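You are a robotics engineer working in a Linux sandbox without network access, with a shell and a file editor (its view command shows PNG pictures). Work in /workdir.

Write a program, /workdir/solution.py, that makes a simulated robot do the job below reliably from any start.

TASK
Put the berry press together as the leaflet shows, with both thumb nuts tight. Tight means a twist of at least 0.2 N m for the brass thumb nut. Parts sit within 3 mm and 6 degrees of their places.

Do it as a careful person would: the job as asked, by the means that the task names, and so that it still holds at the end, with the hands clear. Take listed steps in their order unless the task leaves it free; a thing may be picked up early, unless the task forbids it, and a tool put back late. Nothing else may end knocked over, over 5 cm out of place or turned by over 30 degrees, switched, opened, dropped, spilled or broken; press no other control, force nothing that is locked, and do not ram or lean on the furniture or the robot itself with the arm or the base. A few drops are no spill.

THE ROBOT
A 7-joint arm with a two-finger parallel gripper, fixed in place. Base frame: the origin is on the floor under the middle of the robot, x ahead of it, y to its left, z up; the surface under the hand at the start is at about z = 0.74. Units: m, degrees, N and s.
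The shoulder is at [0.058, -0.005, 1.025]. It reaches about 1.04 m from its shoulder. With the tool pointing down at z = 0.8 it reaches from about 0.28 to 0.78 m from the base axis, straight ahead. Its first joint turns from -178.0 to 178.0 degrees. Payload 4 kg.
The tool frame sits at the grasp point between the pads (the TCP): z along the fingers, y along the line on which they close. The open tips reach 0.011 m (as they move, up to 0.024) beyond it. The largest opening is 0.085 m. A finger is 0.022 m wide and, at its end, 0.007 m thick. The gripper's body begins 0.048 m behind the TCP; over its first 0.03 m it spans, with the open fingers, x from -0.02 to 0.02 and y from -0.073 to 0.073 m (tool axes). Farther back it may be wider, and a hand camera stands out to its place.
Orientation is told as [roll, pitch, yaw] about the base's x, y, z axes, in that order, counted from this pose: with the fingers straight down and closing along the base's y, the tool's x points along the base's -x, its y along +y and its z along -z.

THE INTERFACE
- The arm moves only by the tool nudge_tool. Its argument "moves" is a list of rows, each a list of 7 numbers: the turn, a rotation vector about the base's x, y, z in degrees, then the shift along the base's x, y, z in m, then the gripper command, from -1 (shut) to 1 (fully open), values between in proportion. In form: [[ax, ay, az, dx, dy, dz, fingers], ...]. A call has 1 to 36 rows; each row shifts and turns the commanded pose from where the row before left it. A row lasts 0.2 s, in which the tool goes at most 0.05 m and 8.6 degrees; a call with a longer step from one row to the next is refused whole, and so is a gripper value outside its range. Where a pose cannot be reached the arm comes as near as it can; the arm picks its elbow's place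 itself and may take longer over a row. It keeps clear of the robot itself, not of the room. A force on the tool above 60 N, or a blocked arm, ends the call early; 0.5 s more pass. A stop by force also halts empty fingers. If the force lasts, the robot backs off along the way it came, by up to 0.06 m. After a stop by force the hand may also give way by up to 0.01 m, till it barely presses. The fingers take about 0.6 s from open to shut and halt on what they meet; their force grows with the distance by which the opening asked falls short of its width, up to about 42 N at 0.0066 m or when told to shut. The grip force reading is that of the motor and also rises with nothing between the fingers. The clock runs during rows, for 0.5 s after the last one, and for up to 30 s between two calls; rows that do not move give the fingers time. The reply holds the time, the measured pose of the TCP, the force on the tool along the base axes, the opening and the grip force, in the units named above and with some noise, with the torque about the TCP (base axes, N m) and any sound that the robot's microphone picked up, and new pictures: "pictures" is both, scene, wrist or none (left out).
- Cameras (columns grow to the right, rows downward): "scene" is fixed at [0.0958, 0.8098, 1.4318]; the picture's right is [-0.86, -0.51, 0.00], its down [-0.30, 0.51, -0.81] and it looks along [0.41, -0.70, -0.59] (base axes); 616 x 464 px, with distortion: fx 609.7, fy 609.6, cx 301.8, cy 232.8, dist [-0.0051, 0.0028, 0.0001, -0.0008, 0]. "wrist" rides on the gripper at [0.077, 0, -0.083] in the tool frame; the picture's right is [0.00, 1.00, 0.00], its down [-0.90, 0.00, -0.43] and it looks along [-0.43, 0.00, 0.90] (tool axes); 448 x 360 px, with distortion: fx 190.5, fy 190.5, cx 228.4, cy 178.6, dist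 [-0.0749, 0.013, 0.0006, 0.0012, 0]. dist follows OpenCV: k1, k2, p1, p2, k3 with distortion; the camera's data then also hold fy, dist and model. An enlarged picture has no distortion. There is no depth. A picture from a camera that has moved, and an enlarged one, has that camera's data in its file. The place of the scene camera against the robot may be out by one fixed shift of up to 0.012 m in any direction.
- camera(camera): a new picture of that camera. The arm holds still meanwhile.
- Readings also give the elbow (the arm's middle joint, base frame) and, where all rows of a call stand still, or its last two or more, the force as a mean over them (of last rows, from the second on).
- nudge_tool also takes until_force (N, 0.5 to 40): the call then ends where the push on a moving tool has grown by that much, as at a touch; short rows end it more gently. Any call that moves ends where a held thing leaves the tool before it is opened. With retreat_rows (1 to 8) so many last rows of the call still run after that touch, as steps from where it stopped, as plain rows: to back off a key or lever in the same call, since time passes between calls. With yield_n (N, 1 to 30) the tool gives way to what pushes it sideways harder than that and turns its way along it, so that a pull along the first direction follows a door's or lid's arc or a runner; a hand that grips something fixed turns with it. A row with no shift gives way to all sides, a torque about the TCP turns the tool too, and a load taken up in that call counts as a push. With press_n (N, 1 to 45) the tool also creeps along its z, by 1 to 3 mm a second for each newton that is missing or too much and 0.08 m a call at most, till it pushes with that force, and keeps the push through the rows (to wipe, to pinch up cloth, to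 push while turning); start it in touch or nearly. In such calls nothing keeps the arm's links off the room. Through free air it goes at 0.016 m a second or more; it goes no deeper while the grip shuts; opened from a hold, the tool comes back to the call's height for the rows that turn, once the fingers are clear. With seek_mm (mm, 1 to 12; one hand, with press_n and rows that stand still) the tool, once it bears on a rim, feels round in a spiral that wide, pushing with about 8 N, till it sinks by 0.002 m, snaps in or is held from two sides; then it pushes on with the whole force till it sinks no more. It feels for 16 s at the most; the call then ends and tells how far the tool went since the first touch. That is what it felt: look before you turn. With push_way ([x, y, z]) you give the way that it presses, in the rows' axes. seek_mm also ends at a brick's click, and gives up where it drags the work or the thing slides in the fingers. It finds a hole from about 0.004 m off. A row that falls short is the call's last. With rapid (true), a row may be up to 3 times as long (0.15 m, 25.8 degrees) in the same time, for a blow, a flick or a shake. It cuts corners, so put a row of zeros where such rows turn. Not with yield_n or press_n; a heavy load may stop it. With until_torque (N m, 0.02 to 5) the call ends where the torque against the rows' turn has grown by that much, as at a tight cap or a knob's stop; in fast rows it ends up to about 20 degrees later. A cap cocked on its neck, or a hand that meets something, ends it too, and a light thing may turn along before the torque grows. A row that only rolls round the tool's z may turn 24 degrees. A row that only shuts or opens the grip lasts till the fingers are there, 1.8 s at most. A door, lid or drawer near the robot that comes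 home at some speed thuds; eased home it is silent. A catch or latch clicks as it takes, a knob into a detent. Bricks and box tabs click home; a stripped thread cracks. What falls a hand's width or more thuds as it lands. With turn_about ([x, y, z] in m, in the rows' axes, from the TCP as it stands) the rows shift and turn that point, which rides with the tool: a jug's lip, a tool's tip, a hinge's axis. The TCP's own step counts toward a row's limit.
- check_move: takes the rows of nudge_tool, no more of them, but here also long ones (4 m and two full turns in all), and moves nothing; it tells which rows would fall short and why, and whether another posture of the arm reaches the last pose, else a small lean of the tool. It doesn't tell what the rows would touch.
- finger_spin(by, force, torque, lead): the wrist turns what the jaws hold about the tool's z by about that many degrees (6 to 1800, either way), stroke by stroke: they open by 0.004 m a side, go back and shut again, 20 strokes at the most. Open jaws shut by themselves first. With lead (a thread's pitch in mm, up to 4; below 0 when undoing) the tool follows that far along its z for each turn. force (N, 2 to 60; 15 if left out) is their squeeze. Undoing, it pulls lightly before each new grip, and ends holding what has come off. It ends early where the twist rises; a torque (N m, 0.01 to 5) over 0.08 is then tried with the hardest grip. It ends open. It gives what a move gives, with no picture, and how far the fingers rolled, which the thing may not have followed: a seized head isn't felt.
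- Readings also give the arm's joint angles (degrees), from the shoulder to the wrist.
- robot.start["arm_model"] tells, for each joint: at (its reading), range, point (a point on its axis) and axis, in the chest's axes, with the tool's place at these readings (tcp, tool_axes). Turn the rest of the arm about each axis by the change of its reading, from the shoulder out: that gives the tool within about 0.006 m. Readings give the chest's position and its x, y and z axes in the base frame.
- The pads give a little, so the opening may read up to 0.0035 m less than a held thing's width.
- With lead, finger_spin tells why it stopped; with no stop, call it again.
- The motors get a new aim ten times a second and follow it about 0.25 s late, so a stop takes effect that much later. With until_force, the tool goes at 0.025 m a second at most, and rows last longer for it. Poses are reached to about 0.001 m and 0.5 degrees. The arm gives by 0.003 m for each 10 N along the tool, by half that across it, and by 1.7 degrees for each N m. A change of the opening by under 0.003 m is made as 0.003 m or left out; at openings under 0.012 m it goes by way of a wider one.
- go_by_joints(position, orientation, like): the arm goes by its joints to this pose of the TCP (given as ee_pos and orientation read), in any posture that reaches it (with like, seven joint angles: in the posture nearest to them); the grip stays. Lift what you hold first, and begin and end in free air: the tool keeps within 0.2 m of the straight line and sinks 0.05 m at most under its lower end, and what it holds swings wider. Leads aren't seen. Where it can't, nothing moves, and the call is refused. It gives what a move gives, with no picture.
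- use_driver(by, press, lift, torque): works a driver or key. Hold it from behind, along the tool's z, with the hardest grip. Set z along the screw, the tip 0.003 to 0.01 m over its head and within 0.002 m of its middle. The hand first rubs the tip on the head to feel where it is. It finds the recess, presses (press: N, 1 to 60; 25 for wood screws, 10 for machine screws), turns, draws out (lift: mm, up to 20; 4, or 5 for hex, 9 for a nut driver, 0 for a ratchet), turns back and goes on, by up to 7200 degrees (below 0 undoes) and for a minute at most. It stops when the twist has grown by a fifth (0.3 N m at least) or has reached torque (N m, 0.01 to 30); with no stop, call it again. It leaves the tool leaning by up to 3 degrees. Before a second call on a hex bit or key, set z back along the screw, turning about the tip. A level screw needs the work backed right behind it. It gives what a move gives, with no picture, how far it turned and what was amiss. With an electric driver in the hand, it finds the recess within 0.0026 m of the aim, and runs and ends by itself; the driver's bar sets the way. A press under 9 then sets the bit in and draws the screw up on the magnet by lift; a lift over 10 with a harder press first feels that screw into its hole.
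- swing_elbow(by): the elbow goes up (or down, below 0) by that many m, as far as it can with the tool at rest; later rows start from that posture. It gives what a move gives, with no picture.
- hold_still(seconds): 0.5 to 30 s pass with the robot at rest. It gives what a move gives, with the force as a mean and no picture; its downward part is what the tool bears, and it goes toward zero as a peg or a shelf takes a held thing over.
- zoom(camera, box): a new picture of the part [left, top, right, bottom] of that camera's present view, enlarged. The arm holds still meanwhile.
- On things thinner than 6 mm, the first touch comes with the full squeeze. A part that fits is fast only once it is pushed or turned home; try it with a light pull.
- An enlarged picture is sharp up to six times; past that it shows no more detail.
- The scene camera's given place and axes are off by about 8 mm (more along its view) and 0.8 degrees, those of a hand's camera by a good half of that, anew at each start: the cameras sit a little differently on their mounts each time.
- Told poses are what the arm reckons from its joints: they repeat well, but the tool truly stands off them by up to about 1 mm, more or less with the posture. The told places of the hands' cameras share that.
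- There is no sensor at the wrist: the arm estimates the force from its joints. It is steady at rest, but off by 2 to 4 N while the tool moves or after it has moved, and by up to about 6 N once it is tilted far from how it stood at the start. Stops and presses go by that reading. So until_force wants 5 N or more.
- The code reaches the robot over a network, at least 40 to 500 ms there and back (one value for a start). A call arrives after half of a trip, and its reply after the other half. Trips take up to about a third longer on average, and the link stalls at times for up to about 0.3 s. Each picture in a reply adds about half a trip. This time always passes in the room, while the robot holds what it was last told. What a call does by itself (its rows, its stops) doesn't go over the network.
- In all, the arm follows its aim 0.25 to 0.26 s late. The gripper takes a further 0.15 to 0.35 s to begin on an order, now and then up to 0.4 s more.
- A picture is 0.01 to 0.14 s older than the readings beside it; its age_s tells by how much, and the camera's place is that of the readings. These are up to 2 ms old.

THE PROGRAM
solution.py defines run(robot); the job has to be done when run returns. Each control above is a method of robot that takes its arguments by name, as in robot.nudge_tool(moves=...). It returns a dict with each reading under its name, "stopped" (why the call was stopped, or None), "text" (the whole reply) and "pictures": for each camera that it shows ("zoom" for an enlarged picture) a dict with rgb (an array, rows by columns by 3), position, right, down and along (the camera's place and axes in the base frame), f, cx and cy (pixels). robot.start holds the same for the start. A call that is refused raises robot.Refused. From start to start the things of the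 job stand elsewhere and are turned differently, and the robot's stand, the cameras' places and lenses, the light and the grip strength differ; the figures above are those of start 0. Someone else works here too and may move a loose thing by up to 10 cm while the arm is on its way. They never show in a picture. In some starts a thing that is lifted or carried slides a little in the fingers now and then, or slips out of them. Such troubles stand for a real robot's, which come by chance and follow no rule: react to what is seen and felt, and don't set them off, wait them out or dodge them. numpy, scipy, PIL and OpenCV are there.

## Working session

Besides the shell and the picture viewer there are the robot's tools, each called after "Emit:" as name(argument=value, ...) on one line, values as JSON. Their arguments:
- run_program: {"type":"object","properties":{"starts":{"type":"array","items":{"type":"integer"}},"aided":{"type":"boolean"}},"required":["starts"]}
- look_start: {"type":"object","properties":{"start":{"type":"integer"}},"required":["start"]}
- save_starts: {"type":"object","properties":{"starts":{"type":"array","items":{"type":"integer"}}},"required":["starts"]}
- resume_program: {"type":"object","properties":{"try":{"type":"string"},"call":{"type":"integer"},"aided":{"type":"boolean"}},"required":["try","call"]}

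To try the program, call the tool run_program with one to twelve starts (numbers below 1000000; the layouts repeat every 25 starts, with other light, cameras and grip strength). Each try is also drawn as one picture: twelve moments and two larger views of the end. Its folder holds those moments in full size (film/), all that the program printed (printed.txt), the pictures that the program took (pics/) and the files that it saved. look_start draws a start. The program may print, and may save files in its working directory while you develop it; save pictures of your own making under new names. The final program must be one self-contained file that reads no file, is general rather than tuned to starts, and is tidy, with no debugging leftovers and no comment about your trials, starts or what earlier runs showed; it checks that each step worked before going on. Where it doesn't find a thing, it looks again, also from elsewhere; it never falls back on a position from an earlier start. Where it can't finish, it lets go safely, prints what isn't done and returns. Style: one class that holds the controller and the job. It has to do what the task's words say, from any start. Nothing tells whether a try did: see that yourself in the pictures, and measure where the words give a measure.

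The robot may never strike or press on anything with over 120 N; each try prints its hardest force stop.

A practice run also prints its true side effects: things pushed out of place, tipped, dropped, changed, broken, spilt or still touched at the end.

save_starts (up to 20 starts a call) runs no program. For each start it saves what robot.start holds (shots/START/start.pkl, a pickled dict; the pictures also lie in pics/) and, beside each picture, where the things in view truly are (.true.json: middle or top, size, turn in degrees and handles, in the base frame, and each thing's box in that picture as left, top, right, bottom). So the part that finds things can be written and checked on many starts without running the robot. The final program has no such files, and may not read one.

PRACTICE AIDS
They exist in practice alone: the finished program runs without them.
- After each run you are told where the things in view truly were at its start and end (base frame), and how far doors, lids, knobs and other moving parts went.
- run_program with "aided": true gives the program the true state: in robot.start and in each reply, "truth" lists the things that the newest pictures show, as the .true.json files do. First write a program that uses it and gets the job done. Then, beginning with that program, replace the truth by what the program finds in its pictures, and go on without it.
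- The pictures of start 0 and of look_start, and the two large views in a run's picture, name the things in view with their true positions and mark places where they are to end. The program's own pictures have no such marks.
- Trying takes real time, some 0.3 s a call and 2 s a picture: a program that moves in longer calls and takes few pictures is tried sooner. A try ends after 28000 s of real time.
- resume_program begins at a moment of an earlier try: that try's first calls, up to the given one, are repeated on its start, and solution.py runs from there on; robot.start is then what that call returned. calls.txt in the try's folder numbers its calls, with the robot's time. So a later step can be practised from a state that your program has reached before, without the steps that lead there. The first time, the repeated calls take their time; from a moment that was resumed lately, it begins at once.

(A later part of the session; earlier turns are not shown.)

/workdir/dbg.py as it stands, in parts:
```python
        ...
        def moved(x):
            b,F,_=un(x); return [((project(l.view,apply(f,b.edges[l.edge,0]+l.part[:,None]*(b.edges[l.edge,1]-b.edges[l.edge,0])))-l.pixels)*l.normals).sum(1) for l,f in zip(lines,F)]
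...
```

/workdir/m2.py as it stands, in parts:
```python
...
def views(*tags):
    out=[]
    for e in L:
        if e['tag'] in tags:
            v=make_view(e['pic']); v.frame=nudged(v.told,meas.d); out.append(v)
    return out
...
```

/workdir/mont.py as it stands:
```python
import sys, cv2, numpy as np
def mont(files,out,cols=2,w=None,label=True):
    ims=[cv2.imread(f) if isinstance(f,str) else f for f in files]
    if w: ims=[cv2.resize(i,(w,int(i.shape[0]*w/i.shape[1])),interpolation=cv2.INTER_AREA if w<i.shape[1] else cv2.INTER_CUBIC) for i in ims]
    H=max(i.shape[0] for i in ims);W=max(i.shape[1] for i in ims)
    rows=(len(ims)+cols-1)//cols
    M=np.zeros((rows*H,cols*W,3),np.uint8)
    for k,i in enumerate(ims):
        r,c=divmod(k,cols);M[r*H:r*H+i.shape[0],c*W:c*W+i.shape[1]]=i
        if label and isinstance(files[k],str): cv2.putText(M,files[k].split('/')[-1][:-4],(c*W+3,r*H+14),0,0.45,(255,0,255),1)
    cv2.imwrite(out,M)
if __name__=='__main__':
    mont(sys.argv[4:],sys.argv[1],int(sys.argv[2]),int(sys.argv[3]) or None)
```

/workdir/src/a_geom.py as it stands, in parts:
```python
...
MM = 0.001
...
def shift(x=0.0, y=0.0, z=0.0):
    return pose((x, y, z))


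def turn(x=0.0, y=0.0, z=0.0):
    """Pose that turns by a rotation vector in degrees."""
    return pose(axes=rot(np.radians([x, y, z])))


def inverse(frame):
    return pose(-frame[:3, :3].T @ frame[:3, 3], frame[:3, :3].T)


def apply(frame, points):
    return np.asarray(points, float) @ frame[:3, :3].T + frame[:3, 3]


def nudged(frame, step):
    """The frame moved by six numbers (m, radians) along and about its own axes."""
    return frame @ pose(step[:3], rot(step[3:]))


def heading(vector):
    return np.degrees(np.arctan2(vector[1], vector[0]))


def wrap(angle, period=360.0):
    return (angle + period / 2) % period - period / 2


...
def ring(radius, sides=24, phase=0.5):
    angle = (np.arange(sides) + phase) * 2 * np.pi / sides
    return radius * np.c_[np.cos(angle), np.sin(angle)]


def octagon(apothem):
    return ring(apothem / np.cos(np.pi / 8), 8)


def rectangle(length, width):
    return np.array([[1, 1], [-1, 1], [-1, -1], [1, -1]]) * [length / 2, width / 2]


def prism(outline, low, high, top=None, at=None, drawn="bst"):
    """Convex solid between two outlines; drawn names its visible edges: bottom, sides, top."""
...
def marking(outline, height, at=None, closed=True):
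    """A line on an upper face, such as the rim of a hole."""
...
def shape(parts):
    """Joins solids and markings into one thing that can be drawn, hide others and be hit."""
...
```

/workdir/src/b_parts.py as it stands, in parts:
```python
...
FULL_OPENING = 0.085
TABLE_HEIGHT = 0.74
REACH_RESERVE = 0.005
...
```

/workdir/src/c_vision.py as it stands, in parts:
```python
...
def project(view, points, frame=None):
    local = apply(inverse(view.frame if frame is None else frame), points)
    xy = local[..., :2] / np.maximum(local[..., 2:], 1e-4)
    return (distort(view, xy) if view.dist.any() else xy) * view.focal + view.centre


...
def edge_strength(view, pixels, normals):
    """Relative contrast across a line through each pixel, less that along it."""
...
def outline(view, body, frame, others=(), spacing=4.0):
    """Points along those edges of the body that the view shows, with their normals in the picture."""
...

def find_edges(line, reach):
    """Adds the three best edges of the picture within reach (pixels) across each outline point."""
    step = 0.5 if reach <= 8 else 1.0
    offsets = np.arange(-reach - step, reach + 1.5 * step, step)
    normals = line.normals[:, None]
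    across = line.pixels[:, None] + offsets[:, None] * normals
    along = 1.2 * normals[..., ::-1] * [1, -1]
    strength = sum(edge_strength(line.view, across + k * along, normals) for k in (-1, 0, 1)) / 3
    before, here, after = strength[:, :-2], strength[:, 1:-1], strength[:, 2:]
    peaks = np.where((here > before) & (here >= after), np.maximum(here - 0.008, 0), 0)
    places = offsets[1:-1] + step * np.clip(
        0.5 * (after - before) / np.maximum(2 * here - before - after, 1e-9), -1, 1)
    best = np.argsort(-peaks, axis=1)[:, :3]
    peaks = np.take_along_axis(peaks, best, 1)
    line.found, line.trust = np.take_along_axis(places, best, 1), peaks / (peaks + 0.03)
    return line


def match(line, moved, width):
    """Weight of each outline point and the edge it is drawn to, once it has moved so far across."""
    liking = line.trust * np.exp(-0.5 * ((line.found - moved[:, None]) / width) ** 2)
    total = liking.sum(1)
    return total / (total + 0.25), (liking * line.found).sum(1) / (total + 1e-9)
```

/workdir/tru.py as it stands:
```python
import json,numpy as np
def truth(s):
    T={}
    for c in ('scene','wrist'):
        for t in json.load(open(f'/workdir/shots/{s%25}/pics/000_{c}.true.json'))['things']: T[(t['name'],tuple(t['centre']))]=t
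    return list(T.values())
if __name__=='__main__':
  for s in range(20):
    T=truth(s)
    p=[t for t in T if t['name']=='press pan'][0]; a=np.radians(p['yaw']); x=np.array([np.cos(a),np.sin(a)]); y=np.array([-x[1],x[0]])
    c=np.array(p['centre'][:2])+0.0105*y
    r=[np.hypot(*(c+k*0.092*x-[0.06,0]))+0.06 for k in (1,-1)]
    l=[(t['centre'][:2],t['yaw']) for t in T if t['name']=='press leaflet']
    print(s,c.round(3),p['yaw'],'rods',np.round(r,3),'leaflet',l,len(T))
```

Emit:
run_program(starts=[0,1,2,3,5,8,9,10,14,16,17,18], aided=true)

```text
start 0: the program ran to its end; ended at 44 s after 32 calls; force stops 0; side effects: none; picture: runs/014_start0/film.png
truly, at the start (base frame, m): press pan middle [0.634, 0.082, 0.824], turned -2.0 degrees; oak stave middle [0.641, 0.457, 0.79], turned 41.0 degrees; oak stave middle [0.484, 0.133, 0.79], turned 126.0 degrees; oak stave middle [0.714, 0.226, 0.79], turned -4.0 degrees; oak stave middle [0.485, 0.324, 0.79], turned 109.0 degrees; oak stave middle [0.528, 0.488, 0.79], turned -55.0 degrees; oak stave middle [0.44, 0.314, 0.79], turned -25.0 degrees; oak stave middle [0.585, 0.465, 0.79], turned -130.0 degrees; oak stave middle [0.684, -0.042, 0.79], turned 149.0 degrees; steel hoop middle [0.517, -0.218, 0.748], turned -86.0 degrees; wooden plunger middle [0.77, 0.333, 0.791], turned -59.0 degrees; crossbar middle [0.76, -0.273, 0.769], turned 1.0 degrees; brass thumb nut middle [0.468, 0.016, 0.747], turned 0.0 degrees; brass thumb nut middle [0.661, -0.137, 0.747], turned 17.0 degrees; stave stand middle [0.55, 0.329, 0.752], turned -90.0 degrees; press leaflet middle [0.893, 0.022, 0.873], turned -95.0 degrees
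truly, at the end (base frame, m): press pan middle [0.634, 0.082, 0.824], turned -2.0 degrees; oak stave middle [0.641, 0.457, 0.79], turned 41.0 degrees; oak stave middle [0.484, 0.133, 0.79], turned 126.0 degrees; oak stave middle [0.714, 0.226, 0.79], turned -4.0 degrees; oak stave middle [0.485, 0.324, 0.79], turned 109.0 degrees; oak stave middle [0.528, 0.488, 0.79], turned -55.0 degrees; oak stave middle [0.44, 0.314, 0.79], turned -25.0 degrees; oak stave middle [0.585, 0.465, 0.79], turned -130.0 degrees; oak stave middle [0.684, -0.042, 0.79], turned 149.0 degrees; steel hoop middle [0.517, -0.218, 0.748], turned -86.0 degrees; wooden plunger middle [0.77, 0.333, 0.791], turned -59.0 degrees; crossbar middle [0.76, -0.273, 0.769], turned 1.0 degrees; brass thumb nut middle [0.468, 0.016, 0.747], turned 0.0 degrees; brass thumb nut middle [0.661, -0.137, 0.747], turned 17.0 degrees; press leaflet middle [0.893, 0.022, 0.873], turned -95.0 degrees; stave stand middle [0.55, 0.329, 0.752], turned -90.0 degrees

start 1: the program ran to its end; ended at 40 s after 32 calls; force stops 0; side effects: none; picture: runs/014_start1/film.png
truly, at the start (base frame, m): press pan middle [0.433, -0.5, 0.824], turned -139.0 degrees; oak stave middle [0.643, -0.349, 0.79], turned -100.0 degrees; oak stave middle [0.578, -0.171, 0.79], turned 128.0 degrees; oak stave middle [0.518, -0.194, 0.79], turned 5.0 degrees; oak stave middle [0.661, -0.289, 0.79], turned -72.0 degrees; oak stave middle [0.672, -0.159, 0.79], turned 59.0 degrees; oak stave middle [0.585, -0.534, 0.79], turned -90.0 degrees; oak stave middle [0.713, -0.265, 0.79], turned 48.0 degrees; oak stave middle [0.281, -0.435, 0.79], turned 121.0 degrees; steel hoop middle [0.223, -0.689, 0.748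], turned 127.0 degrees; wooden plunger middle [0.41, -0.266, 0.791], turned -142.0 degrees; crossbar middle [0.359, -0.824, 0.769], turned 114.0 degrees; brass thumb nut middle [0.097, -0.65, 0.747], turned -144.0 degrees; brass thumb nut middle [0.239, -0.841, 0.747], turned 116.0 degrees
truly, at the end (base frame, m): press pan middle [0.433, -0.5, 0.824], turned -139.0 degrees; oak stave middle [0.643, -0.349, 0.79], turned -100.0 degrees; oak stave middle [0.578, -0.171, 0.79], turned 128.0 degrees; oak stave middle [0.518, -0.194, 0.79], turned 5.0 degrees; oak stave middle [0.661, -0.289, 0.79], turned -72.0 degrees; oak stave middle [0.672, -0.159, 0.79], turned 59.0 degrees; oak stave middle [0.585, -0.534, 0.79], turned -90.0 degrees; oak stave middle [0.713, -0.265, 0.79], turned 48.0 degrees; oak stave middle [0.281, -0.435, 0.79], turned 121.0 degrees; steel hoop middle [0.223, -0.689, 0.748], turned 127.0 degrees; wooden plunger middle [0.41, -0.266, 0.791], turned -142.0 degrees; crossbar middle [0.359, -0.824, 0.769], turned 114.0 degrees; brass thumb nut middle [0.097, -0.65, 0.747], turned -144.0 degrees; brass thumb nut middle [0.239, -0.841, 0.747], turned 116.0 degrees; press leaflet middle [0.673, -0.704, 0.873], turned -128.0 degrees; stave stand middle [0.586, -0.262, 0.752], turned -135.0 degrees

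start 2: the program ran to its end; ended at 46 s after 32 calls; force stops 0; side effects: none; picture: runs/014_start2/film.png
truly, at the start (base frame, m): press pan middle [0.605, -0.03, 0.824], turned -89.0 degrees; oak stave middle [0.732, 0.081, 0.79], turned -45.0 degrees; oak stave middle [0.49, 0.203, 0.79], turned 79.0 degrees; oak stave middle [0.536, 0.061, 0.757], turned 88.0 degrees; oak stave middle [0.707, 0.298, 0.79], turned -130.0 degrees; oak stave middle [0.492, 0.379, 0.79], turned 102.0 degrees; oak stave middle [0.471, 0.156, 0.79], turned 163.0 degrees; oak stave middle [0.425, 0.088, 0.79], turned 119.0 degrees; oak stave middle [0.665, 0.319, 0.79], turned 93.0 degrees; steel hoop middle [0.457, -0.263, 0.748], turned 152.0 degrees; wooden plunger middle [0.719, 0.186, 0.791], turned 23.0 degrees; crossbar middle [0.728, -0.368, 0.769], turned -53.0 degrees; brass thumb nut middle [0.413, -0.419, 0.747], turned -44.0 degrees; brass thumb nut middle [0.685, -0.516, 0.747], turned -116.0 degrees; stave stand middle [0.572, 0.239, 0.752], turned -94.0 degrees
truly, at the end (base frame, m): press pan middle [0.605, -0.03, 0.824], turned -89.0 degrees; oak stave middle [0.732, 0.081, 0.79], turned -45.0 degrees; oak stave middle [0.536, 0.061, 0.757], turned 88.0 degrees; oak stave middle [0.707, 0.298, 0.79], turned -130.0 degrees; oak stave middle [0.492, 0.379, 0.79], turned 102.0 degrees; oak stave middle [0.471, 0.156, 0.79], turned 163.0 degrees; oak stave middle [0.425, 0.088, 0.79], turned 119.0 degrees; oak stave middle [0.665, 0.319, 0.79], turned 93.0 degrees; steel hoop middle [0.457, -0.263, 0.748], turned 152.0 degrees; wooden plunger middle [0.719, 0.186, 0.791], turned 23.0 degrees; crossbar middle [0.728, -0.368,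 0.769], turned -53.0 degrees; brass thumb nut middle [0.413, -0.419, 0.747], turned -44.0 degrees; brass thumb nut middle [0.685, -0.516, 0.747], turned -116.0 degrees; press leaflet middle [0.918, -0.004, 0.873], turned -86.0 degrees; stave stand middle [0.572, 0.239, 0.752], turned -94.0 degrees

start 3: the program ran to its end; ended at 46 s after 32 calls; force stops 0; side effects: none; picture: runs/014_start3/film.png
truly, at the start (base frame, m): press pan middle [0.679, -0.126, 0.824], turned -4.0 degrees; oak stave middle [0.474, 0.257, 0.79], turned -169.0 degrees; oak stave middle [0.645, 0.264, 0.79], turned -101.0 degrees; oak stave middle [0.471, 0.212, 0.79], turned -144.0 degrees; oak stave middle [0.426, -0.042, 0.79], turned 111.0 degrees; oak stave middle [0.482, 0.129, 0.79], turned -86.0 degrees; oak stave middle [0.504, -0.067, 0.79], turned -13.0 degrees; oak stave middle [0.459, -0.148, 0.79], turned -54.0 degrees; oak stave middle [0.445, 0.086, 0.79], turned 178.0 degrees; steel hoop middle [0.422, -0.319, 0.748], turned -160.0 degrees; wooden plunger middle [0.695, 0.08, 0.791], turned 62.0 degrees; crossbar middle [0.732, -0.413, 0.769], turned -64.0 degrees; brass thumb nut middle [0.525, -0.466, 0.747], turned -45.0 degrees; brass thumb nut middle [0.534, -0.534, 0.747], turned -92.0 degrees
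truly, at the end (base frame, m): press pan middle [0.679, -0.126, 0.824], turned -4.0 degrees; oak stave middle [0.474, 0.257, 0.79], turned -169.0 degrees; oak stave middle [0.645, 0.264, 0.79], turned -101.0 degrees; oak stave middle [0.471, 0.212, 0.79], turned -144.0 degrees; oak stave middle [0.426, -0.042, 0.79], turned 111.0 degrees; oak stave middle [0.482, 0.129, 0.79], turned -86.0 degrees; oak stave middle [0.504, -0.067, 0.79], turned -13.0 degrees; oak stave middle [0.459, -0.148, 0.79], turned -54.0 degrees; oak stave middle [0.445, 0.086, 0.79], turned 178.0 degrees; steel hoop middle [0.422, -0.319, 0.748], turned -160.0 degrees; wooden plunger middle [0.695, 0.08, 0.791], turned 62.0 degrees; crossbar middle [0.732, -0.413, 0.769], turned -64.0 degrees; brass thumb nut middle [0.525, -0.466, 0.747], turned -45.0 degrees; brass thumb nut middle [0.534, -0.534, 0.747], turned -92.0 degrees; press leaflet middle [0.939, -0.03, 0.873], turned -90.0 degrees; stave stand middle [0.55, 0.179, 0.752], turned -90.0 degrees

start 5: the program ran to its end; ended at 49 s after 32 calls; force stops 0; side effects: none; picture: runs/014_start5/film.png
truly, at the start (base frame, m): press pan middle [0.556, -0.064, 0.824], turned -177.0 degrees; oak stave middle [0.65, 0.07, 0.79], turned -31.0 degrees; oak stave middle [0.583, 0.349, 0.747], turned -49.0 degrees; oak stave middle [0.767, 0.116, 0.79], turned -167.0 degrees; oak stave middle [0.466, 0.129, 0.79], turned 11.0 degrees; oak stave middle [0.46, 0.297, 0.79], turned 109.0 degrees; oak stave middle [0.437, 0.197, 0.79], turned 157.0 degrees; oak stave middle [0.725, -0.013, 0.79], turned -130.0 degrees; oak stave middle [0.63, 0.113, 0.79], turned 151.0 degrees; steel hoop middle [0.423, -0.374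, 0.748], turned 170.0 degrees; wooden plunger middle [0.698, 0.224, 0.791], turned 99.0 degrees; crossbar middle [0.709, -0.345, 0.769], turned 8.0 degrees; brass thumb nut middle [0.711, -0.261, 0.747], turned -4.0 degrees; brass thumb nut middle [0.625, -0.435, 0.747], turned -69.0 degrees
truly, at the end (base frame, m): press pan middle [0.556, -0.064, 0.824], turned -177.0 degrees; oak stave middle [0.65, 0.07, 0.79], turned -31.0 degrees; oak stave middle [0.583, 0.349, 0.747], turned -49.0 degrees; oak stave middle [0.767, 0.116, 0.79], turned -167.0 degrees; oak stave middle [0.466, 0.129, 0.79], turned 11.0 degrees; oak stave middle [0.46, 0.297, 0.79], turned 109.0 degrees; oak stave middle [0.437, 0.197, 0.79], turned 157.0 degrees; oak stave middle [0.725, -0.013, 0.79], turned -130.0 degrees; oak stave middle [0.63, 0.113, 0.79], turned 151.0 degrees; steel hoop middle [0.423, -0.374, 0.748], turned 170.0 degrees; wooden plunger middle [0.698, 0.224, 0.791], turned 99.0 degrees; crossbar middle [0.709, -0.345, 0.769], turned 8.0 degrees; brass thumb nut middle [0.711, -0.261, 0.747], turned -4.0 degrees; brass thumb nut middle [0.625, -0.435, 0.747], turned -69.0 degrees; press leaflet middle [0.927, -0.008, 0.873], turned -97.0 degrees; stave stand middle [0.55, 0.179, 0.752], turned -90.0 degrees

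start 8: the program ran to its end; ended at 58 s after 32 calls; force stops 0; side effects: none; picture: runs/014_start8/film.png
truly, at the start (base frame, m): press pan middle [0.695, 0.043, 0.824], turned -92.0 degrees; oak stave middle [0.421, 0.154, 0.79], turned -133.0 degrees; oak stave middle [0.526, 0.499, 0.79], turned -16.0 degrees; oak stave middle [0.742, 0.314, 0.79], turned -64.0 degrees; oak stave middle [0.454, 0.229, 0.747], turned -68.0 degrees; oak stave middle [0.426, 0.345, 0.79], turned -83.0 degrees; oak stave middle [0.455, 0.411, 0.79], turned -60.0 degrees; oak stave middle [0.561, 0.176, 0.79], turned -70.0 degrees; oak stave middle [0.523, 0.098, 0.79], turned 155.0 degrees; steel hoop middle [0.452, -0.065, 0.748], turned 156.0 degrees; wooden plunger middle [0.71, 0.432, 0.791], turned 25.0 degrees; crossbar middle [0.723, -0.282, 0.769], turned 174.0 degrees; brass thumb nut middle [0.503, -0.33, 0.747], turned 14.0 degrees; brass thumb nut middle [0.304, -0.149, 0.747], turned 7.0 degrees
truly, at the end (base frame, m): press pan middle [0.695, 0.043, 0.824], turned -92.0 degrees; oak stave middle [0.421, 0.154, 0.79], turned -133.0 degrees; oak stave middle [0.526, 0.499, 0.79], turned -16.0 degrees; oak stave middle [0.742, 0.314, 0.79], turned -64.0 degrees; oak stave middle [0.454, 0.229, 0.747], turned -68.0 degrees; oak stave middle [0.426, 0.345, 0.79], turned -83.0 degrees; oak stave middle [0.455, 0.411, 0.79], turned -60.0 degrees; oak stave middle [0.561, 0.176, 0.79], turned -70.0 degrees; oak stave middle [0.523, 0.098, 0.79], turned 155.0 degrees; steel hoop middle [0.452, -0.065, 0.748], turned 156.0 degrees; wooden plunger middle [0.71, 0.432, 0.791], turned 25.0 degrees; crossbar middle [0.723, -0.282, 0.769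], turned 174.0 degrees; brass thumb nut middle [0.503, -0.33, 0.747], turned 14.0 degrees; brass thumb nut middle [0.304, -0.149, 0.747], turned 7.0 degrees; press leaflet middle [0.939, 0.098, 0.873], turned -91.0 degrees; stave stand middle [0.567, 0.358, 0.752], turned -88.0 degrees

start 9: the program ran to its end; ended at 47 s after 32 calls; force stops 0; side effects: none; picture: runs/014_start9/film.png
truly, at the start (base frame, m): press pan middle [0.681, 0.01, 0.824], turned -101.0 degrees; oak stave middle [0.438, 0.233, 0.79], turned 141.0 degrees; oak stave middle [0.675, 0.367, 0.747], turned -75.0 degrees; oak stave middle [0.623, 0.429, 0.79], turned -58.0 degrees; oak stave middle [0.426, 0.34, 0.79], turned 179.0 degrees; oak stave middle [0.459, 0.179, 0.79], turned 142.0 degrees; oak stave middle [0.429, 0.116, 0.79], turned -149.0 degrees; oak stave middle [0.509, 0.146, 0.79], turned -54.0 degrees; oak stave middle [0.48, 0.047, 0.79], turned -26.0 degrees; steel hoop middle [0.403, -0.14, 0.748], turned 63.0 degrees; wooden plunger middle [0.665, 0.207, 0.791], turned 76.0 degrees; crossbar middle [0.786, -0.326, 0.769], turned 104.0 degrees; brass thumb nut middle [0.45, -0.283, 0.747], turned -85.0 degrees; brass thumb nut middle [0.586, -0.335, 0.747], turned -56.0 degrees; stave stand middle [0.543, 0.29, 0.752], turned -89.0 degrees
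truly, at the end (base frame, m): press pan middle [0.681, 0.01, 0.824], turned -101.0 degrees; oak stave middle [0.438, 0.233, 0.79], turned 141.0 degrees; oak stave middle [0.675, 0.367, 0.747], turned -75.0 degrees; oak stave middle [0.623, 0.429, 0.79], turned -58.0 degrees; oak stave middle [0.426, 0.34, 0.79], turned 179.0 degrees; oak stave middle [0.459, 0.179, 0.79], turned 142.0 degrees; oak stave middle [0.429, 0.116, 0.79], turned -149.0 degrees; oak stave middle [0.509, 0.146, 0.79], turned -54.0 degrees; oak stave middle [0.48, 0.047, 0.79], turned -26.0 degrees; steel hoop middle [0.403, -0.14, 0.748], turned 63.0 degrees; wooden plunger middle [0.665, 0.207, 0.791], turned 76.0 degrees; crossbar middle [0.786, -0.326, 0.769], turned 104.0 degrees; brass thumb nut middle [0.45, -0.283, 0.747], turned -85.0 degrees; brass thumb nut middle [0.586, -0.335, 0.747], turned -56.0 degrees; press leaflet middle [0.928, 0.036, 0.873], turned -93.0 degrees; stave stand middle [0.543, 0.29, 0.752], turned -89.0 degrees

start 10: the program ran to its end; ended at 44 s after 32 calls; force stops 0; side effects: none; picture: runs/014_start10/film.png
truly, at the start (base frame, m): press pan middle [0.714, -0.02, 0.824], turned 5.0 degrees; oak stave middle [0.477, 0.104, 0.79], turned -86.0 degrees; oak stave middle [0.494, 0.274, 0.757], turned -134.0 degrees; oak stave middle [0.738, 0.318, 0.747], turned -118.0 degrees; oak stave middle [0.5, -0.023, 0.79], turned -93.0 degrees; oak stave middle [0.528, 0.182, 0.79], turned 115.0 degrees; oak stave middle [0.476, 0.324, 0.79], turned 168.0 degrees; oak stave middle [0.522, 0.129, 0.79], turned -125.0 degrees; oak stave middle [0.691, 0.42, 0.79], turned 131.0 degrees; steel hoop middle [0.479, -0.222,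 0.748], turned 117.0 degrees; wooden plunger middle [0.759, 0.178, 0.791], turned -121.0 degrees; crossbar middle [0.714, -0.183, 0.769], turned -1.0 degrees; brass thumb nut middle [0.63, -0.267, 0.747], turned -106.0 degrees; brass thumb nut middle [0.621, -0.412, 0.747], turned 27.0 degrees
truly, at the end (base frame, m): press pan middle [0.714, -0.02, 0.824], turned 5.0 degrees; oak stave middle [0.477, 0.104, 0.79], turned -86.0 degrees; oak stave middle [0.494, 0.274, 0.757], turned -134.0 degrees; oak stave middle [0.738, 0.318, 0.747], turned -118.0 degrees; oak stave middle [0.5, -0.023, 0.79], turned -93.0 degrees; oak stave middle [0.528, 0.182, 0.79], turned 115.0 degrees; oak stave middle [0.476, 0.324, 0.79], turned 168.0 degrees; oak stave middle [0.522, 0.129, 0.79], turned -125.0 degrees; oak stave middle [0.691, 0.42, 0.79], turned 131.0 degrees; steel hoop middle [0.479, -0.222, 0.748], turned 117.0 degrees; wooden plunger middle [0.759, 0.178, 0.791], turned -121.0 degrees; crossbar middle [0.714, -0.183, 0.769], turned -1.0 degrees; brass thumb nut middle [0.63, -0.267, 0.747], turned -106.0 degrees; brass thumb nut middle [0.621, -0.412, 0.747], turned 27.0 degrees; press leaflet middle [0.957, -0.01, 0.873], turned -87.0 degrees; stave stand middle [0.612, 0.273, 0.752], turned -89.0 degrees

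start 14: the program ran to its end; ended at 52 s after 32 calls; force stops 0; side effects: none; picture: runs/014_start14/film.png
truly, at the start (base frame, m): press pan middle [0.621, 0.084, 0.824], turned -5.0 degrees; oak stave middle [0.52, 0.27, 0.802], turned 81.0 degrees; oak stave middle [0.63, 0.396, 0.79], turned -156.0 degrees; oak stave middle [0.443, 0.366, 0.79], turned -115.0 degrees; oak stave middle [0.566, 0.478, 0.79], turned -78.0 degrees; oak stave middle [0.787, 0.192, 0.79], turned 69.0 degrees; oak stave middle [0.464, 0.134, 0.79], turned 73.0 degrees; oak stave middle [0.474, 0.354, 0.79], turned 86.0 degrees; oak stave middle [0.714, 0.358, 0.79], turned -42.0 degrees; steel hoop middle [0.368, -0.08, 0.748], turned -68.0 degrees; wooden plunger middle [0.672, 0.264, 0.791], turned -70.0 degrees; crossbar middle [0.694, -0.272, 0.769], turned -111.0 degrees; brass thumb nut middle [0.578, -0.25, 0.747], turned -31.0 degrees; brass thumb nut middle [0.671, -0.077, 0.747], turned -4.0 degrees
truly, at the end (base frame, m): press pan middle [0.621, 0.084, 0.824], turned -5.0 degrees; oak stave middle [0.52, 0.27, 0.802], turned 81.0 degrees; oak stave middle [0.63, 0.396, 0.79], turned -156.0 degrees; oak stave middle [0.443, 0.366, 0.79], turned -115.0 degrees; oak stave middle [0.566, 0.478, 0.79], turned -78.0 degrees; oak stave middle [0.787, 0.192, 0.79], turned 69.0 degrees; oak stave middle [0.464, 0.134, 0.79], turned 73.0 degrees; oak stave middle [0.474, 0.354, 0.79], turned 86.0 degrees; oak stave middle [0.714, 0.358, 0.79], turned -42.0 degrees; steel hoop middle [0.368, -0.08, 0.748], turned -68.0 degrees; wooden plunger middle [0.672, 0.264, 0.791], turned -70.0 degrees; crossbar middle [0.694, -0.272, 0.769], turned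 -111.0 degrees; brass thumb nut middle [0.578, -0.25, 0.747], turned -31.0 degrees; brass thumb nut middle [0.671, -0.077, 0.747], turned -4.0 degrees; press leaflet middle [0.935, 0.091, 0.873], turned -95.0 degrees; stave stand middle [0.532, 0.322, 0.752], turned -94.0 degrees

start 16: the program ran to its end; ended at 43 s after 32 calls; force stops 0; side effects: none; picture: runs/014_start16/film.png
truly, at the start (base frame, m): press pan middle [0.475, -0.107, 0.824], turned 61.0 degrees; oak stave middle [0.459, 0.308, 0.79], turned -144.0 degrees; oak stave middle [0.64, 0.247, 0.79], turned 144.0 degrees; oak stave middle [0.486, 0.174, 0.79], turned 80.0 degrees; oak stave middle [0.491, 0.058, 0.79], turned 17.0 degrees; oak stave middle [0.598, 0.31, 0.79], turned -96.0 degrees; oak stave middle [0.419, 0.229, 0.747], turned 95.0 degrees; oak stave middle [0.464, 0.1, 0.79], turned -4.0 degrees; oak stave middle [0.438, 0.174, 0.79], turned 126.0 degrees; steel hoop middle [0.45, -0.353, 0.748], turned 75.0 degrees; wooden plunger middle [0.691, 0.013, 0.791], turned -164.0 degrees; crossbar middle [0.775, -0.455, 0.769], turned -168.0 degrees; brass thumb nut middle [0.714, -0.221, 0.747], turned 159.0 degrees; brass thumb nut middle [0.691, -0.349, 0.747], turned -146.0 degrees; stave stand middle [0.55, 0.179, 0.752], turned -90.0 degrees
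truly, at the end (base frame, m): press pan middle [0.475, -0.107, 0.824], turned 61.0 degrees; oak stave middle [0.459, 0.308, 0.79], turned -144.0 degrees; oak stave middle [0.64, 0.247, 0.79], turned 144.0 degrees; oak stave middle [0.486, 0.174, 0.79], turned 80.0 degrees; oak stave middle [0.491, 0.058, 0.79], turned 17.0 degrees; oak stave middle [0.598, 0.31, 0.79], turned -96.0 degrees; oak stave middle [0.419, 0.229, 0.747], turned 95.0 degrees; oak stave middle [0.464, 0.1, 0.79], turned -4.0 degrees; oak stave middle [0.438, 0.174, 0.79], turned 126.0 degrees; steel hoop middle [0.45, -0.353, 0.748], turned 75.0 degrees; wooden plunger middle [0.691, 0.013, 0.791], turned -164.0 degrees; crossbar middle [0.775, -0.455, 0.769], turned -168.0 degrees; brass thumb nut middle [0.714, -0.221, 0.747], turned 159.0 degrees; brass thumb nut middle [0.691, -0.349, 0.747], turned -146.0 degrees; stave stand middle [0.55, 0.179, 0.752], turned -90.0 degrees

start 17: the program ran to its end; ended at 54 s after 32 calls; force stops 0; side effects: none; picture: runs/014_start17/film.png
truly, at the start (base frame, m): press pan middle [0.693, -0.126, 0.824], turned -180.0 degrees; oak stave middle [0.474, -0.121, 0.79], turned 79.0 degrees; oak stave middle [0.459, 0.133, 0.79], turned -16.0 degrees; oak stave middle [0.585, 0.048, 0.802], turned -63.0 degrees; oak stave middle [0.434, 0.085, 0.79], turned 87.0 degrees; oak stave middle [0.713, 0.005, 0.79], turned 107.0 degrees; oak stave middle [0.666, 0.238, 0.79], turned 52.0 degrees; oak stave middle [0.492, 0.181, 0.79], turned 85.0 degrees; oak stave middle [0.465, -0.02, 0.79], turned -141.0 degrees; steel hoop middle [0.447, -0.328, 0.748], turned -135.0 degrees; wooden plunger middle [0.726, 0.141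, 0.791], turned -25.0 degrees; crossbar middle [0.683, -0.393, 0.769], turned 79.0 degrees; brass thumb nut middle [0.707, -0.25, 0.747], turned -81.0 degrees; brass thumb nut middle [0.756, -0.278, 0.747], turned -91.0 degrees
truly, at the end (base frame, m): press pan middle [0.693, -0.126, 0.824], turned -180.0 degrees; oak stave middle [0.474, -0.121, 0.79], turned 79.0 degrees; oak stave middle [0.459, 0.133, 0.79], turned -16.0 degrees; oak stave middle [0.585, 0.048, 0.802], turned -63.0 degrees; oak stave middle [0.434, 0.085, 0.79], turned 87.0 degrees; oak stave middle [0.713, 0.005, 0.79], turned 107.0 degrees; oak stave middle [0.666, 0.238, 0.79], turned 52.0 degrees; oak stave middle [0.492, 0.181, 0.79], turned 85.0 degrees; oak stave middle [0.465, -0.02, 0.79], turned -141.0 degrees; steel hoop middle [0.447, -0.328, 0.748], turned -135.0 degrees; wooden plunger middle [0.726, 0.141, 0.791], turned -25.0 degrees; crossbar middle [0.683, -0.393, 0.769], turned 79.0 degrees; brass thumb nut middle [0.707, -0.25, 0.747], turned -81.0 degrees; brass thumb nut middle [0.756, -0.278, 0.747], turned -91.0 degrees; press leaflet middle [0.943, -0.16, 0.873], turned -87.0 degrees; stave stand middle [0.578, 0.09, 0.752], turned -83.0 degrees

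start 18: the program ran to its end; ended at 50 s after 32 calls; force stops 0; side effects: none; picture: runs/014_start18/film.png
truly, at the start (base frame, m): press pan middle [0.552, -0.37, 0.824], turned 127.0 degrees; oak stave middle [0.602, -0.098, 0.79], turned 133.0 degrees; oak stave middle [0.484, -0.197, 0.79], turned -88.0 degrees; oak stave middle [0.736, -0.007, 0.79], turned -47.0 degrees; oak stave middle [0.818, -0.11, 0.79], turned 136.0 degrees; oak stave middle [0.846, -0.313, 0.79], turned 54.0 degrees; oak stave middle [0.649, -0.019, 0.79], turned -166.0 degrees; oak stave middle [0.681, -0.06, 0.79], turned -149.0 degrees; oak stave middle [0.607, -0.169, 0.79], turned -121.0 degrees; steel hoop middle [0.262, -0.406, 0.748], turned 27.0 degrees; wooden plunger middle [0.731, -0.313, 0.791], turned -140.0 degrees; crossbar middle [0.369, -0.643, 0.769], turned 42.0 degrees; brass thumb nut middle [0.094, -0.468, 0.747], turned 175.0 degrees; brass thumb nut middle [0.519, -0.576, 0.747], turned -92.0 degrees; stave stand middle [0.695, -0.172, 0.752], turned -140.0 degrees
truly, at the end (base frame, m): press pan middle [0.552, -0.37, 0.824], turned 127.0 degrees; oak stave middle [0.602, -0.098, 0.79], turned 133.0 degrees; oak stave middle [0.484, -0.197, 0.79], turned -88.0 degrees; oak stave middle [0.736, -0.007, 0.79], turned -47.0 degrees; oak stave middle [0.818, -0.11, 0.79], turned 136.0 degrees; oak stave middle [0.846, -0.313, 0.79], turned 54.0 degrees; oak stave middle [0.649, -0.019, 0.79], turned -166.0 degrees; oak stave middle [0.681, -0.06, 0.79], turned -149.0 degrees; oak stave middle [0.607, -0.169, 0.79], turned -121.0 degrees; steel hoop middle [0.262, -0.406, 0.748], turned 27.0 degrees; wooden plunger middle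 [0.731, -0.313, 0.791], turned -140.0 degrees; crossbar middle [0.369, -0.643, 0.769], turned 42.0 degrees; brass thumb nut middle [0.094, -0.468, 0.747], turned 175.0 degrees; brass thumb nut middle [0.519, -0.576, 0.747], turned -92.0 degrees; press leaflet middle [0.734, -0.579, 0.873], turned -132.0 degrees; stave stand middle [0.695, -0.172, 0.752], turned -140.0 degrees
```

```bash
cd /workdir
python3 - <<'E'
s=open('/workdir/src/c_vision.py').read()
s=s[:s.index("def find_edges")]
s+='''def find_edges(line, reach):
    """Adds the picture's best edges within reach (pixels) across each outline point."""
    step = 0.5 if reach <= 8 else 1.0
    offsets = np.arange(-reach - step, reach + 1.5 * step, step)
    normals = line.normals[:, None]
    across = line.pixels[:, None] + offsets[:, None] * normals
    along = 1.2 * normals[..., ::-1] * [1, -1]
    strength = sum(edge_strength(line.view, across + k * along, normals) for k in (-1, 0, 1)) / 3
    before, here, after = strength[:, :-2], strength[:, 1:-1], strength[:, 2:]
    peaks = np.where((here > before) & (here >= after), np.maximum(here - 0.008, 0), 0)
    places = offsets[1:-1] + step * np.clip(
        0.5 * (after - before) / np.maximum(2 * here - before - after, 1e-9), -1, 1)
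    best = np.argsort(-peaks, axis=1)[:, :6]
    peaks = np.take_along_axis(peaks, best, 1)
    line.found, line.trust = np.take_along_axis(places, best, 1), peaks / (peaks + 0.03)
    return line


def match(line, moved, width):
    """Weight of each outline point and the edge it is drawn to, once it has moved so far across."""
    liking = line.trust * np.exp(-0.5 * ((line.found - moved[:, None]) / np.reshape(width, (-1, 1))) ** 2)
    total = liking.sum(1)
    return total / (total + 0.25), (liking * line.found).sum(1) / (total + 1e-9)


def across(line, frame, camera=None):
    """How far each outline point moves across the outline when the body takes this frame."""
    return ((project(line.view, apply(frame, line.local), camera) - line.pixels) * line.normals).sum(1)


def spread(x, y, z, about_x, about_y, about_z):
    """How uncertain a pose is, given in mm and degrees."""
    return np.r_[np.array([x, y, z]) * MM, np.radians([about_x, about_y, about_z])]


def best_guesses(edges, slopes, reach):
    """The few steps, out of many drawn from the prior, that put the outline nearest to edges."""
    steps = np.random.default_rng(0).normal(size=(4000, 6)) * 1.1
    steps[0] = 0
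    bins = np.linspace(-1, 1, 61)
    few = slice(None, None, len(slopes) // 300 + 1)
    gaps = edges.found[few, None] / reach[few, None, None] - bins[:, None]
    liking = (edges.trust[few, None] * np.exp(-0.5 * (gaps / 0.07) ** 2)).max(2)
    index = np.round((slopes[few] @ steps.T / reach[few, None] + 1) * 30).astype(int)
    total = np.take_along_axis(liking, np.clip(index, 0, 60), 1).mean(0)
    return steps[np.argsort(0.004 * (steps ** 2).sum(1) - total)[:8]]


def fit(views, body, frame, doubt, others=(), about=None):
    """Moves the body until its outline lies on the pictures' edges.

    doubt is the spread of its pose along and about the axes of about (default: upright, in its
    middle). The result's score is the share of the outline that found an edge.
    """
    about = shift(*apply(frame, body.middle)) if about is None else about
    held = inverse(about) @ frame
    state, score, lines = np.zeros(6), 0.0, []
    for first in (True, False, False):
        at = nudged(about, state * doubt) @ held
        lines = [line for line in (outline(view, body, at, others) for view in views) if len(line.local)]
        if sum(len(line.local) for line in lines) < 12:
            return Record(frame=at, score=0.0, lines=[])
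        slopes, reach, sharp = [], [], []
        for line in lines:
            slope = np.stack([across(line, nudged(about, (state + step) * doubt) @ held) * 100
                              for step in np.eye(6) / 100], 1)
            scale = line.view.focal[0] / np.linalg.norm(line.view.frame[:3, 3] - apply(at, body.middle))
            width = max(0.6, 0.25 * MM * scale)
            wide = np.clip(2.5 * np.linalg.norm(slope, axis=1).max(), 4 * width, 70) if first else 4 * width
            find_edges(line, wide)
            slopes.append(slope)
            reach.append(np.full(len(slope), wide))
            sharp.append(np.full(len(slope), width))
        slopes, reach, sharp = np.concatenate(slopes), np.concatenate(reach), np.concatenate(sharp)
        edges = Record(found=np.concatenate([line.found for line in lines]),
                       trust=np.concatenate([line.trust for line in lines]))
        results = []
        for step in best_guesses(edges, slopes, reach) if first else [np.zeros(6)]:
            for width in np.geomspace(np.maximum(reach / 9, 1.5 * sharp), sharp, 7):
                weight, target = match(edges, slopes @ step, width)
                pull = slopes.T * weight / width ** 2 / max(4, len(weight) / 40)
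                step = np.linalg.solve(pull @ slopes + np.eye(6), pull @ target - state)
            results.append((weight.mean() - 0.004 * (state + step) @ (state + step), weight.mean(), step))
        _, score, step = max(results, key=lambda result: result[0])
        state = state + step
    return Record(frame=nudged(about, state * doubt) @ held, score=score, lines=lines)


def calibrate(views, body, frame):
    """The wrist camera's mounting error and the body's frame, from views of it from many sides."""
    lines = []
    for view in views:
        found = fit([view], body, frame, spread(5, 5, 3, 0.5, 0.5, 2))
        if found.score > 0.4 and len(found.lines[0].local) > 60:
            line = found.lines[0]
            line.weight, line.target = match(line, across(line, found.frame), 0.7)
            lines.append(line)

    def placed(state):
        return shift(*state[6:9]) @ frame @ turn(z=np.degrees(state[9]))

    def misfit(state):
        wobble = state[10:].reshape(-1, 3)
        errors = [(across(line, shift(*own) @ placed(state), nudged(line.view.told, state[:6])) - line.target)
                  * np.sqrt(line.weight / line.weight.sum() * 100) for line, own in zip(lines, wobble)]
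        return np.concatenate(errors + [state[:6] / spread(4, 4, 4, 0.5, 0.5, 0.5), wobble.ravel() / (0.3 * MM),
                                        [(placed(state)[2, 3] - TABLE_HEIGHT) / TABLE_DOUBT]])

    state = least_squares(misfit, np.zeros(10 + 3 * len(lines)), x_scale=1e-3).x
    return Record(lens_error=state[:6], frame=placed(state), count=len(lines), wobble=state[10:].reshape(-1, 3))

'''
open('/workdir/src/c_vision.py','w').write(s)
E
sed -i 's/^TABLE_HEIGHT = 0.74/TABLE_HEIGHT = 0.74\nTABLE_DOUBT = 0.001/' src/b_parts.py
cat >> dbg.py <<'E'
from tru import truth
def data(s): return pickle.load(open(glob.glob(f'/workdir/runs/01[34]_start{s}/views.pkl')[0],'rb'))
STARTS=[0,1,2,3,5,6,8,9,10,14,16,17,18]
def tpose(t):
    f=shift(*t['centre'][:2],0.74)@turn(z=t['yaw'])
    return f@shift(y=0.0105) if t['name']=='press pan' else f
def tget(s,name): return [t for t in truth(s) if name in t['name']]
E
cat > t3.py <<'E'
from dbg import *
H=[[0,0]]+[p for k in (1,2,3) for p in ring(12*k,6*k,0)]
def pan(p):
    P=[prism(ring(p.r,48),0,p.h),marking(ring(p.ri,48),p.h),prism(octagon(p.o),p.h,38,drawn='st'),marking(octagon(p.s),38)]
    P+=[marking(ring(p.hole,10)+c,38) for c in H]
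    for k in range(8): P.append(marking(np.array([[47,p.pw],[p.po,p.pw],[p.po,-p.pw],[47,-p.pw]]),38,turn(z=45*k),False))
    for s in (0,180):
        a=turn(z=s)@shift(0.092)
        P+=[prism(rectangle(p.bl,p.bw),0,p.bh,at=a),prism(ring(p.rr),p.bh,p.rh,at=a),prism(ring(p.sr),p.rh,p.sh,at=a,drawn='s'),prism(ring(p.sr),p.sh,p.top,ring(p.tr),at=a,drawn='st')]
    return shape(P)
par=dict(r=80,ri=77,h=25.5,o=65.2,s=44.7,hole=1.7,pw=17.3,po=61.3,bl=26,bw=28,bh=19,rr=7,rh=146,sr=4,sh=166,top=169,tr=2.6)
if __name__=='__main__':
  b=pan(Record(**par))
  for s in STARTS:
    D=data(s); t0=time.time(); f0=tpose(tget(s,'pan')[0])
    for TABLE_DOUBT in (1,1e-5):
        calibrate.__globals__['TABLE_DOUBT']=TABLE_DOUBT
        c=calibrate(D['C']+D['V'],b,f0)
        print(s,c.count,(c.lens_error[:3]*1000).round(1),np.degrees(c.lens_error[3:]).round(2),((c.frame-f0)[:3,3]*1000).round(1),round(wrap(heading(c.frame[:,0])-heading(f0[:,0])),1),'wob',(c.wobble.std(0)*1000).round(2),round(time.time()-t0,1))
    pickle.dump(vars(c),open(f'v/cal{s}.pkl','wb'))
E
python3 t3.py
```

```text
0 15 [ 2.8 -1.2 -4.9] [-0.39 -0.33 -0.21] [ 0.4 -0.2 -1. ] 0.6 wob [0.2  0.25 0.19] 2.5
0 15 [ 2.8 -0.9 -5.7] [-0.39 -0.33 -0.21] [ 0.3 -0.2 -0. ] 0.6 wob [0.24 0.33 0.17] 5.2
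1 15 [0.2 2.2 4.7] [-0.28  0.13 -0.15] [-0.9  1.7 -0.1] -0.3 wob [0.17 0.1  0.13] 2.4
1 15 [0.2 2.3 4.6] [-0.28  0.13 -0.15] [-0.9  1.7 -0. ] -0.3 wob [0.17 0.1  0.13] 4.7
2 15 [-0.   1.4  2.7] [ 0.19  0.37 -0.47] [-1.5  1.  -0.1] 0.3 wob [0.17 0.19 0.1 ] 2.5
2 15 [-0.   1.4  2.7] [ 0.19  0.37 -0.47] [-1.6  1.  -0. ] 0.3 wob [0.17 0.19 0.1 ] 5.0
3 15 [ 0.9 -0.3  5.4] [ 0.21  0.23 -0.03] [ 0.5 -0.3  0.1] -0.2 wob [0.2  0.23 0.23] 2.5
3 15 [ 0.9 -0.4  5.5] [ 0.21  0.23 -0.03] [ 0.5 -0.3  0. ] -0.2 wob [0.2  0.23 0.23] 4.8
5 15 [ 0.4 -0.5  5.5] [ 0.04  0.22 -0.22] [-0.6  1.4 -0.1] 0.3 wob [0.15 0.21 0.16] 2.3
5 15 [ 0.4 -0.5  5.4] [ 0.04  0.22 -0.22] [-0.6  1.4 -0. ] 0.3 wob [0.15 0.21 0.16] 4.7
6 15 [-3.  -1.8 -5.3] [-0.1   0.54  0.01] [1.  0.7 0.1] 0.3 wob [0.2  0.28 0.18] 2.6
6 15 [-3.  -1.9 -5.2] [-0.1   0.54  0.01] [1.  0.7 0. ] 0.3 wob [0.2  0.28 0.18] 5.1
8 14 [0.  3.3 3.1] [ 0.4  -0.01  0.12] [-0.7  0.2  0.2] -0.5 wob [0.17 0.16 0.12] 2.4
8 14 [0.  3.3 3.3] [ 0.4  -0.01  0.12] [-0.7  0.2  0. ] -0.5 wob [0.17 0.16 0.12] 4.9
9 15 [-0.1 -3.3 -6.6] [-0.42  0.25 -0.18] [-1.2  1.3  0.1] 0.3 wob [0.22 0.26 0.21] 2.6
9 15 [-0.1 -3.3 -6.5] [-0.42  0.25 -0.18] [-1.2  1.3  0. ] 0.3 wob [0.22 0.25 0.21] 5.1
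10 14 [-4.6  3.3 -1.8] [-0.06  0.17  0.  ] [0.3 0.2 0.2] 0.4 wob [0.19 0.22 0.2 ] 2.5
10 14 [-4.6  3.2 -1.6] [-0.06  0.17  0.  ] [0.4 0.2 0. ] 0.4 wob [0.18 0.23 0.2 ] 4.6
14 14 [ -1.3  -4.3 -10.8] [-0.22  0.13  0.03] [-0.3 -0.8  0.1] 0.4 wob [0.26 0.28 0.29] 2.6
14 14 [ -1.3  -4.3 -10.7] [-0.22  0.13  0.03] [-0.3 -0.8  0. ] 0.4 wob [0.26 0.28 0.29] 5.0
16 14 [ 2.2 -4.8 -4.5] [ 0.05 -0.38  0.34] [ 1.  -0.1 -0.4] 0.3 wob [0.35 0.25 0.25] 2.5
16 14 [ 2.2 -4.6 -4.8] [ 0.05 -0.38  0.34] [ 0.9 -0.1 -0. ] 0.3 wob [0.36 0.27 0.24] 4.8
17 14 [-0.5 -1.1  1.2] [0.13 0.08 0.21] [0.4 0.4 0.1] 0.2 wob [0.21 0.17 0.16] 1.8
17 14 [-0.5 -1.2  1.4] [0.13 0.08 0.21] [0.5 0.4 0. ] 0.2 wob [0.21 0.18 0.16] 4.0
18 15 [-0.  -0.7  4.3] [ 0.19 -0.16  0.07] [ 1.4  0.3 -0.6] -0.1 wob [0.21 0.26 0.22] 2.3
18 15 [-0.  -0.5  3.8] [ 0.19 -0.16  0.08] [ 1.4  0.3 -0. ] -0.1 wob [0.21 0.25 0.24] 4.6
```

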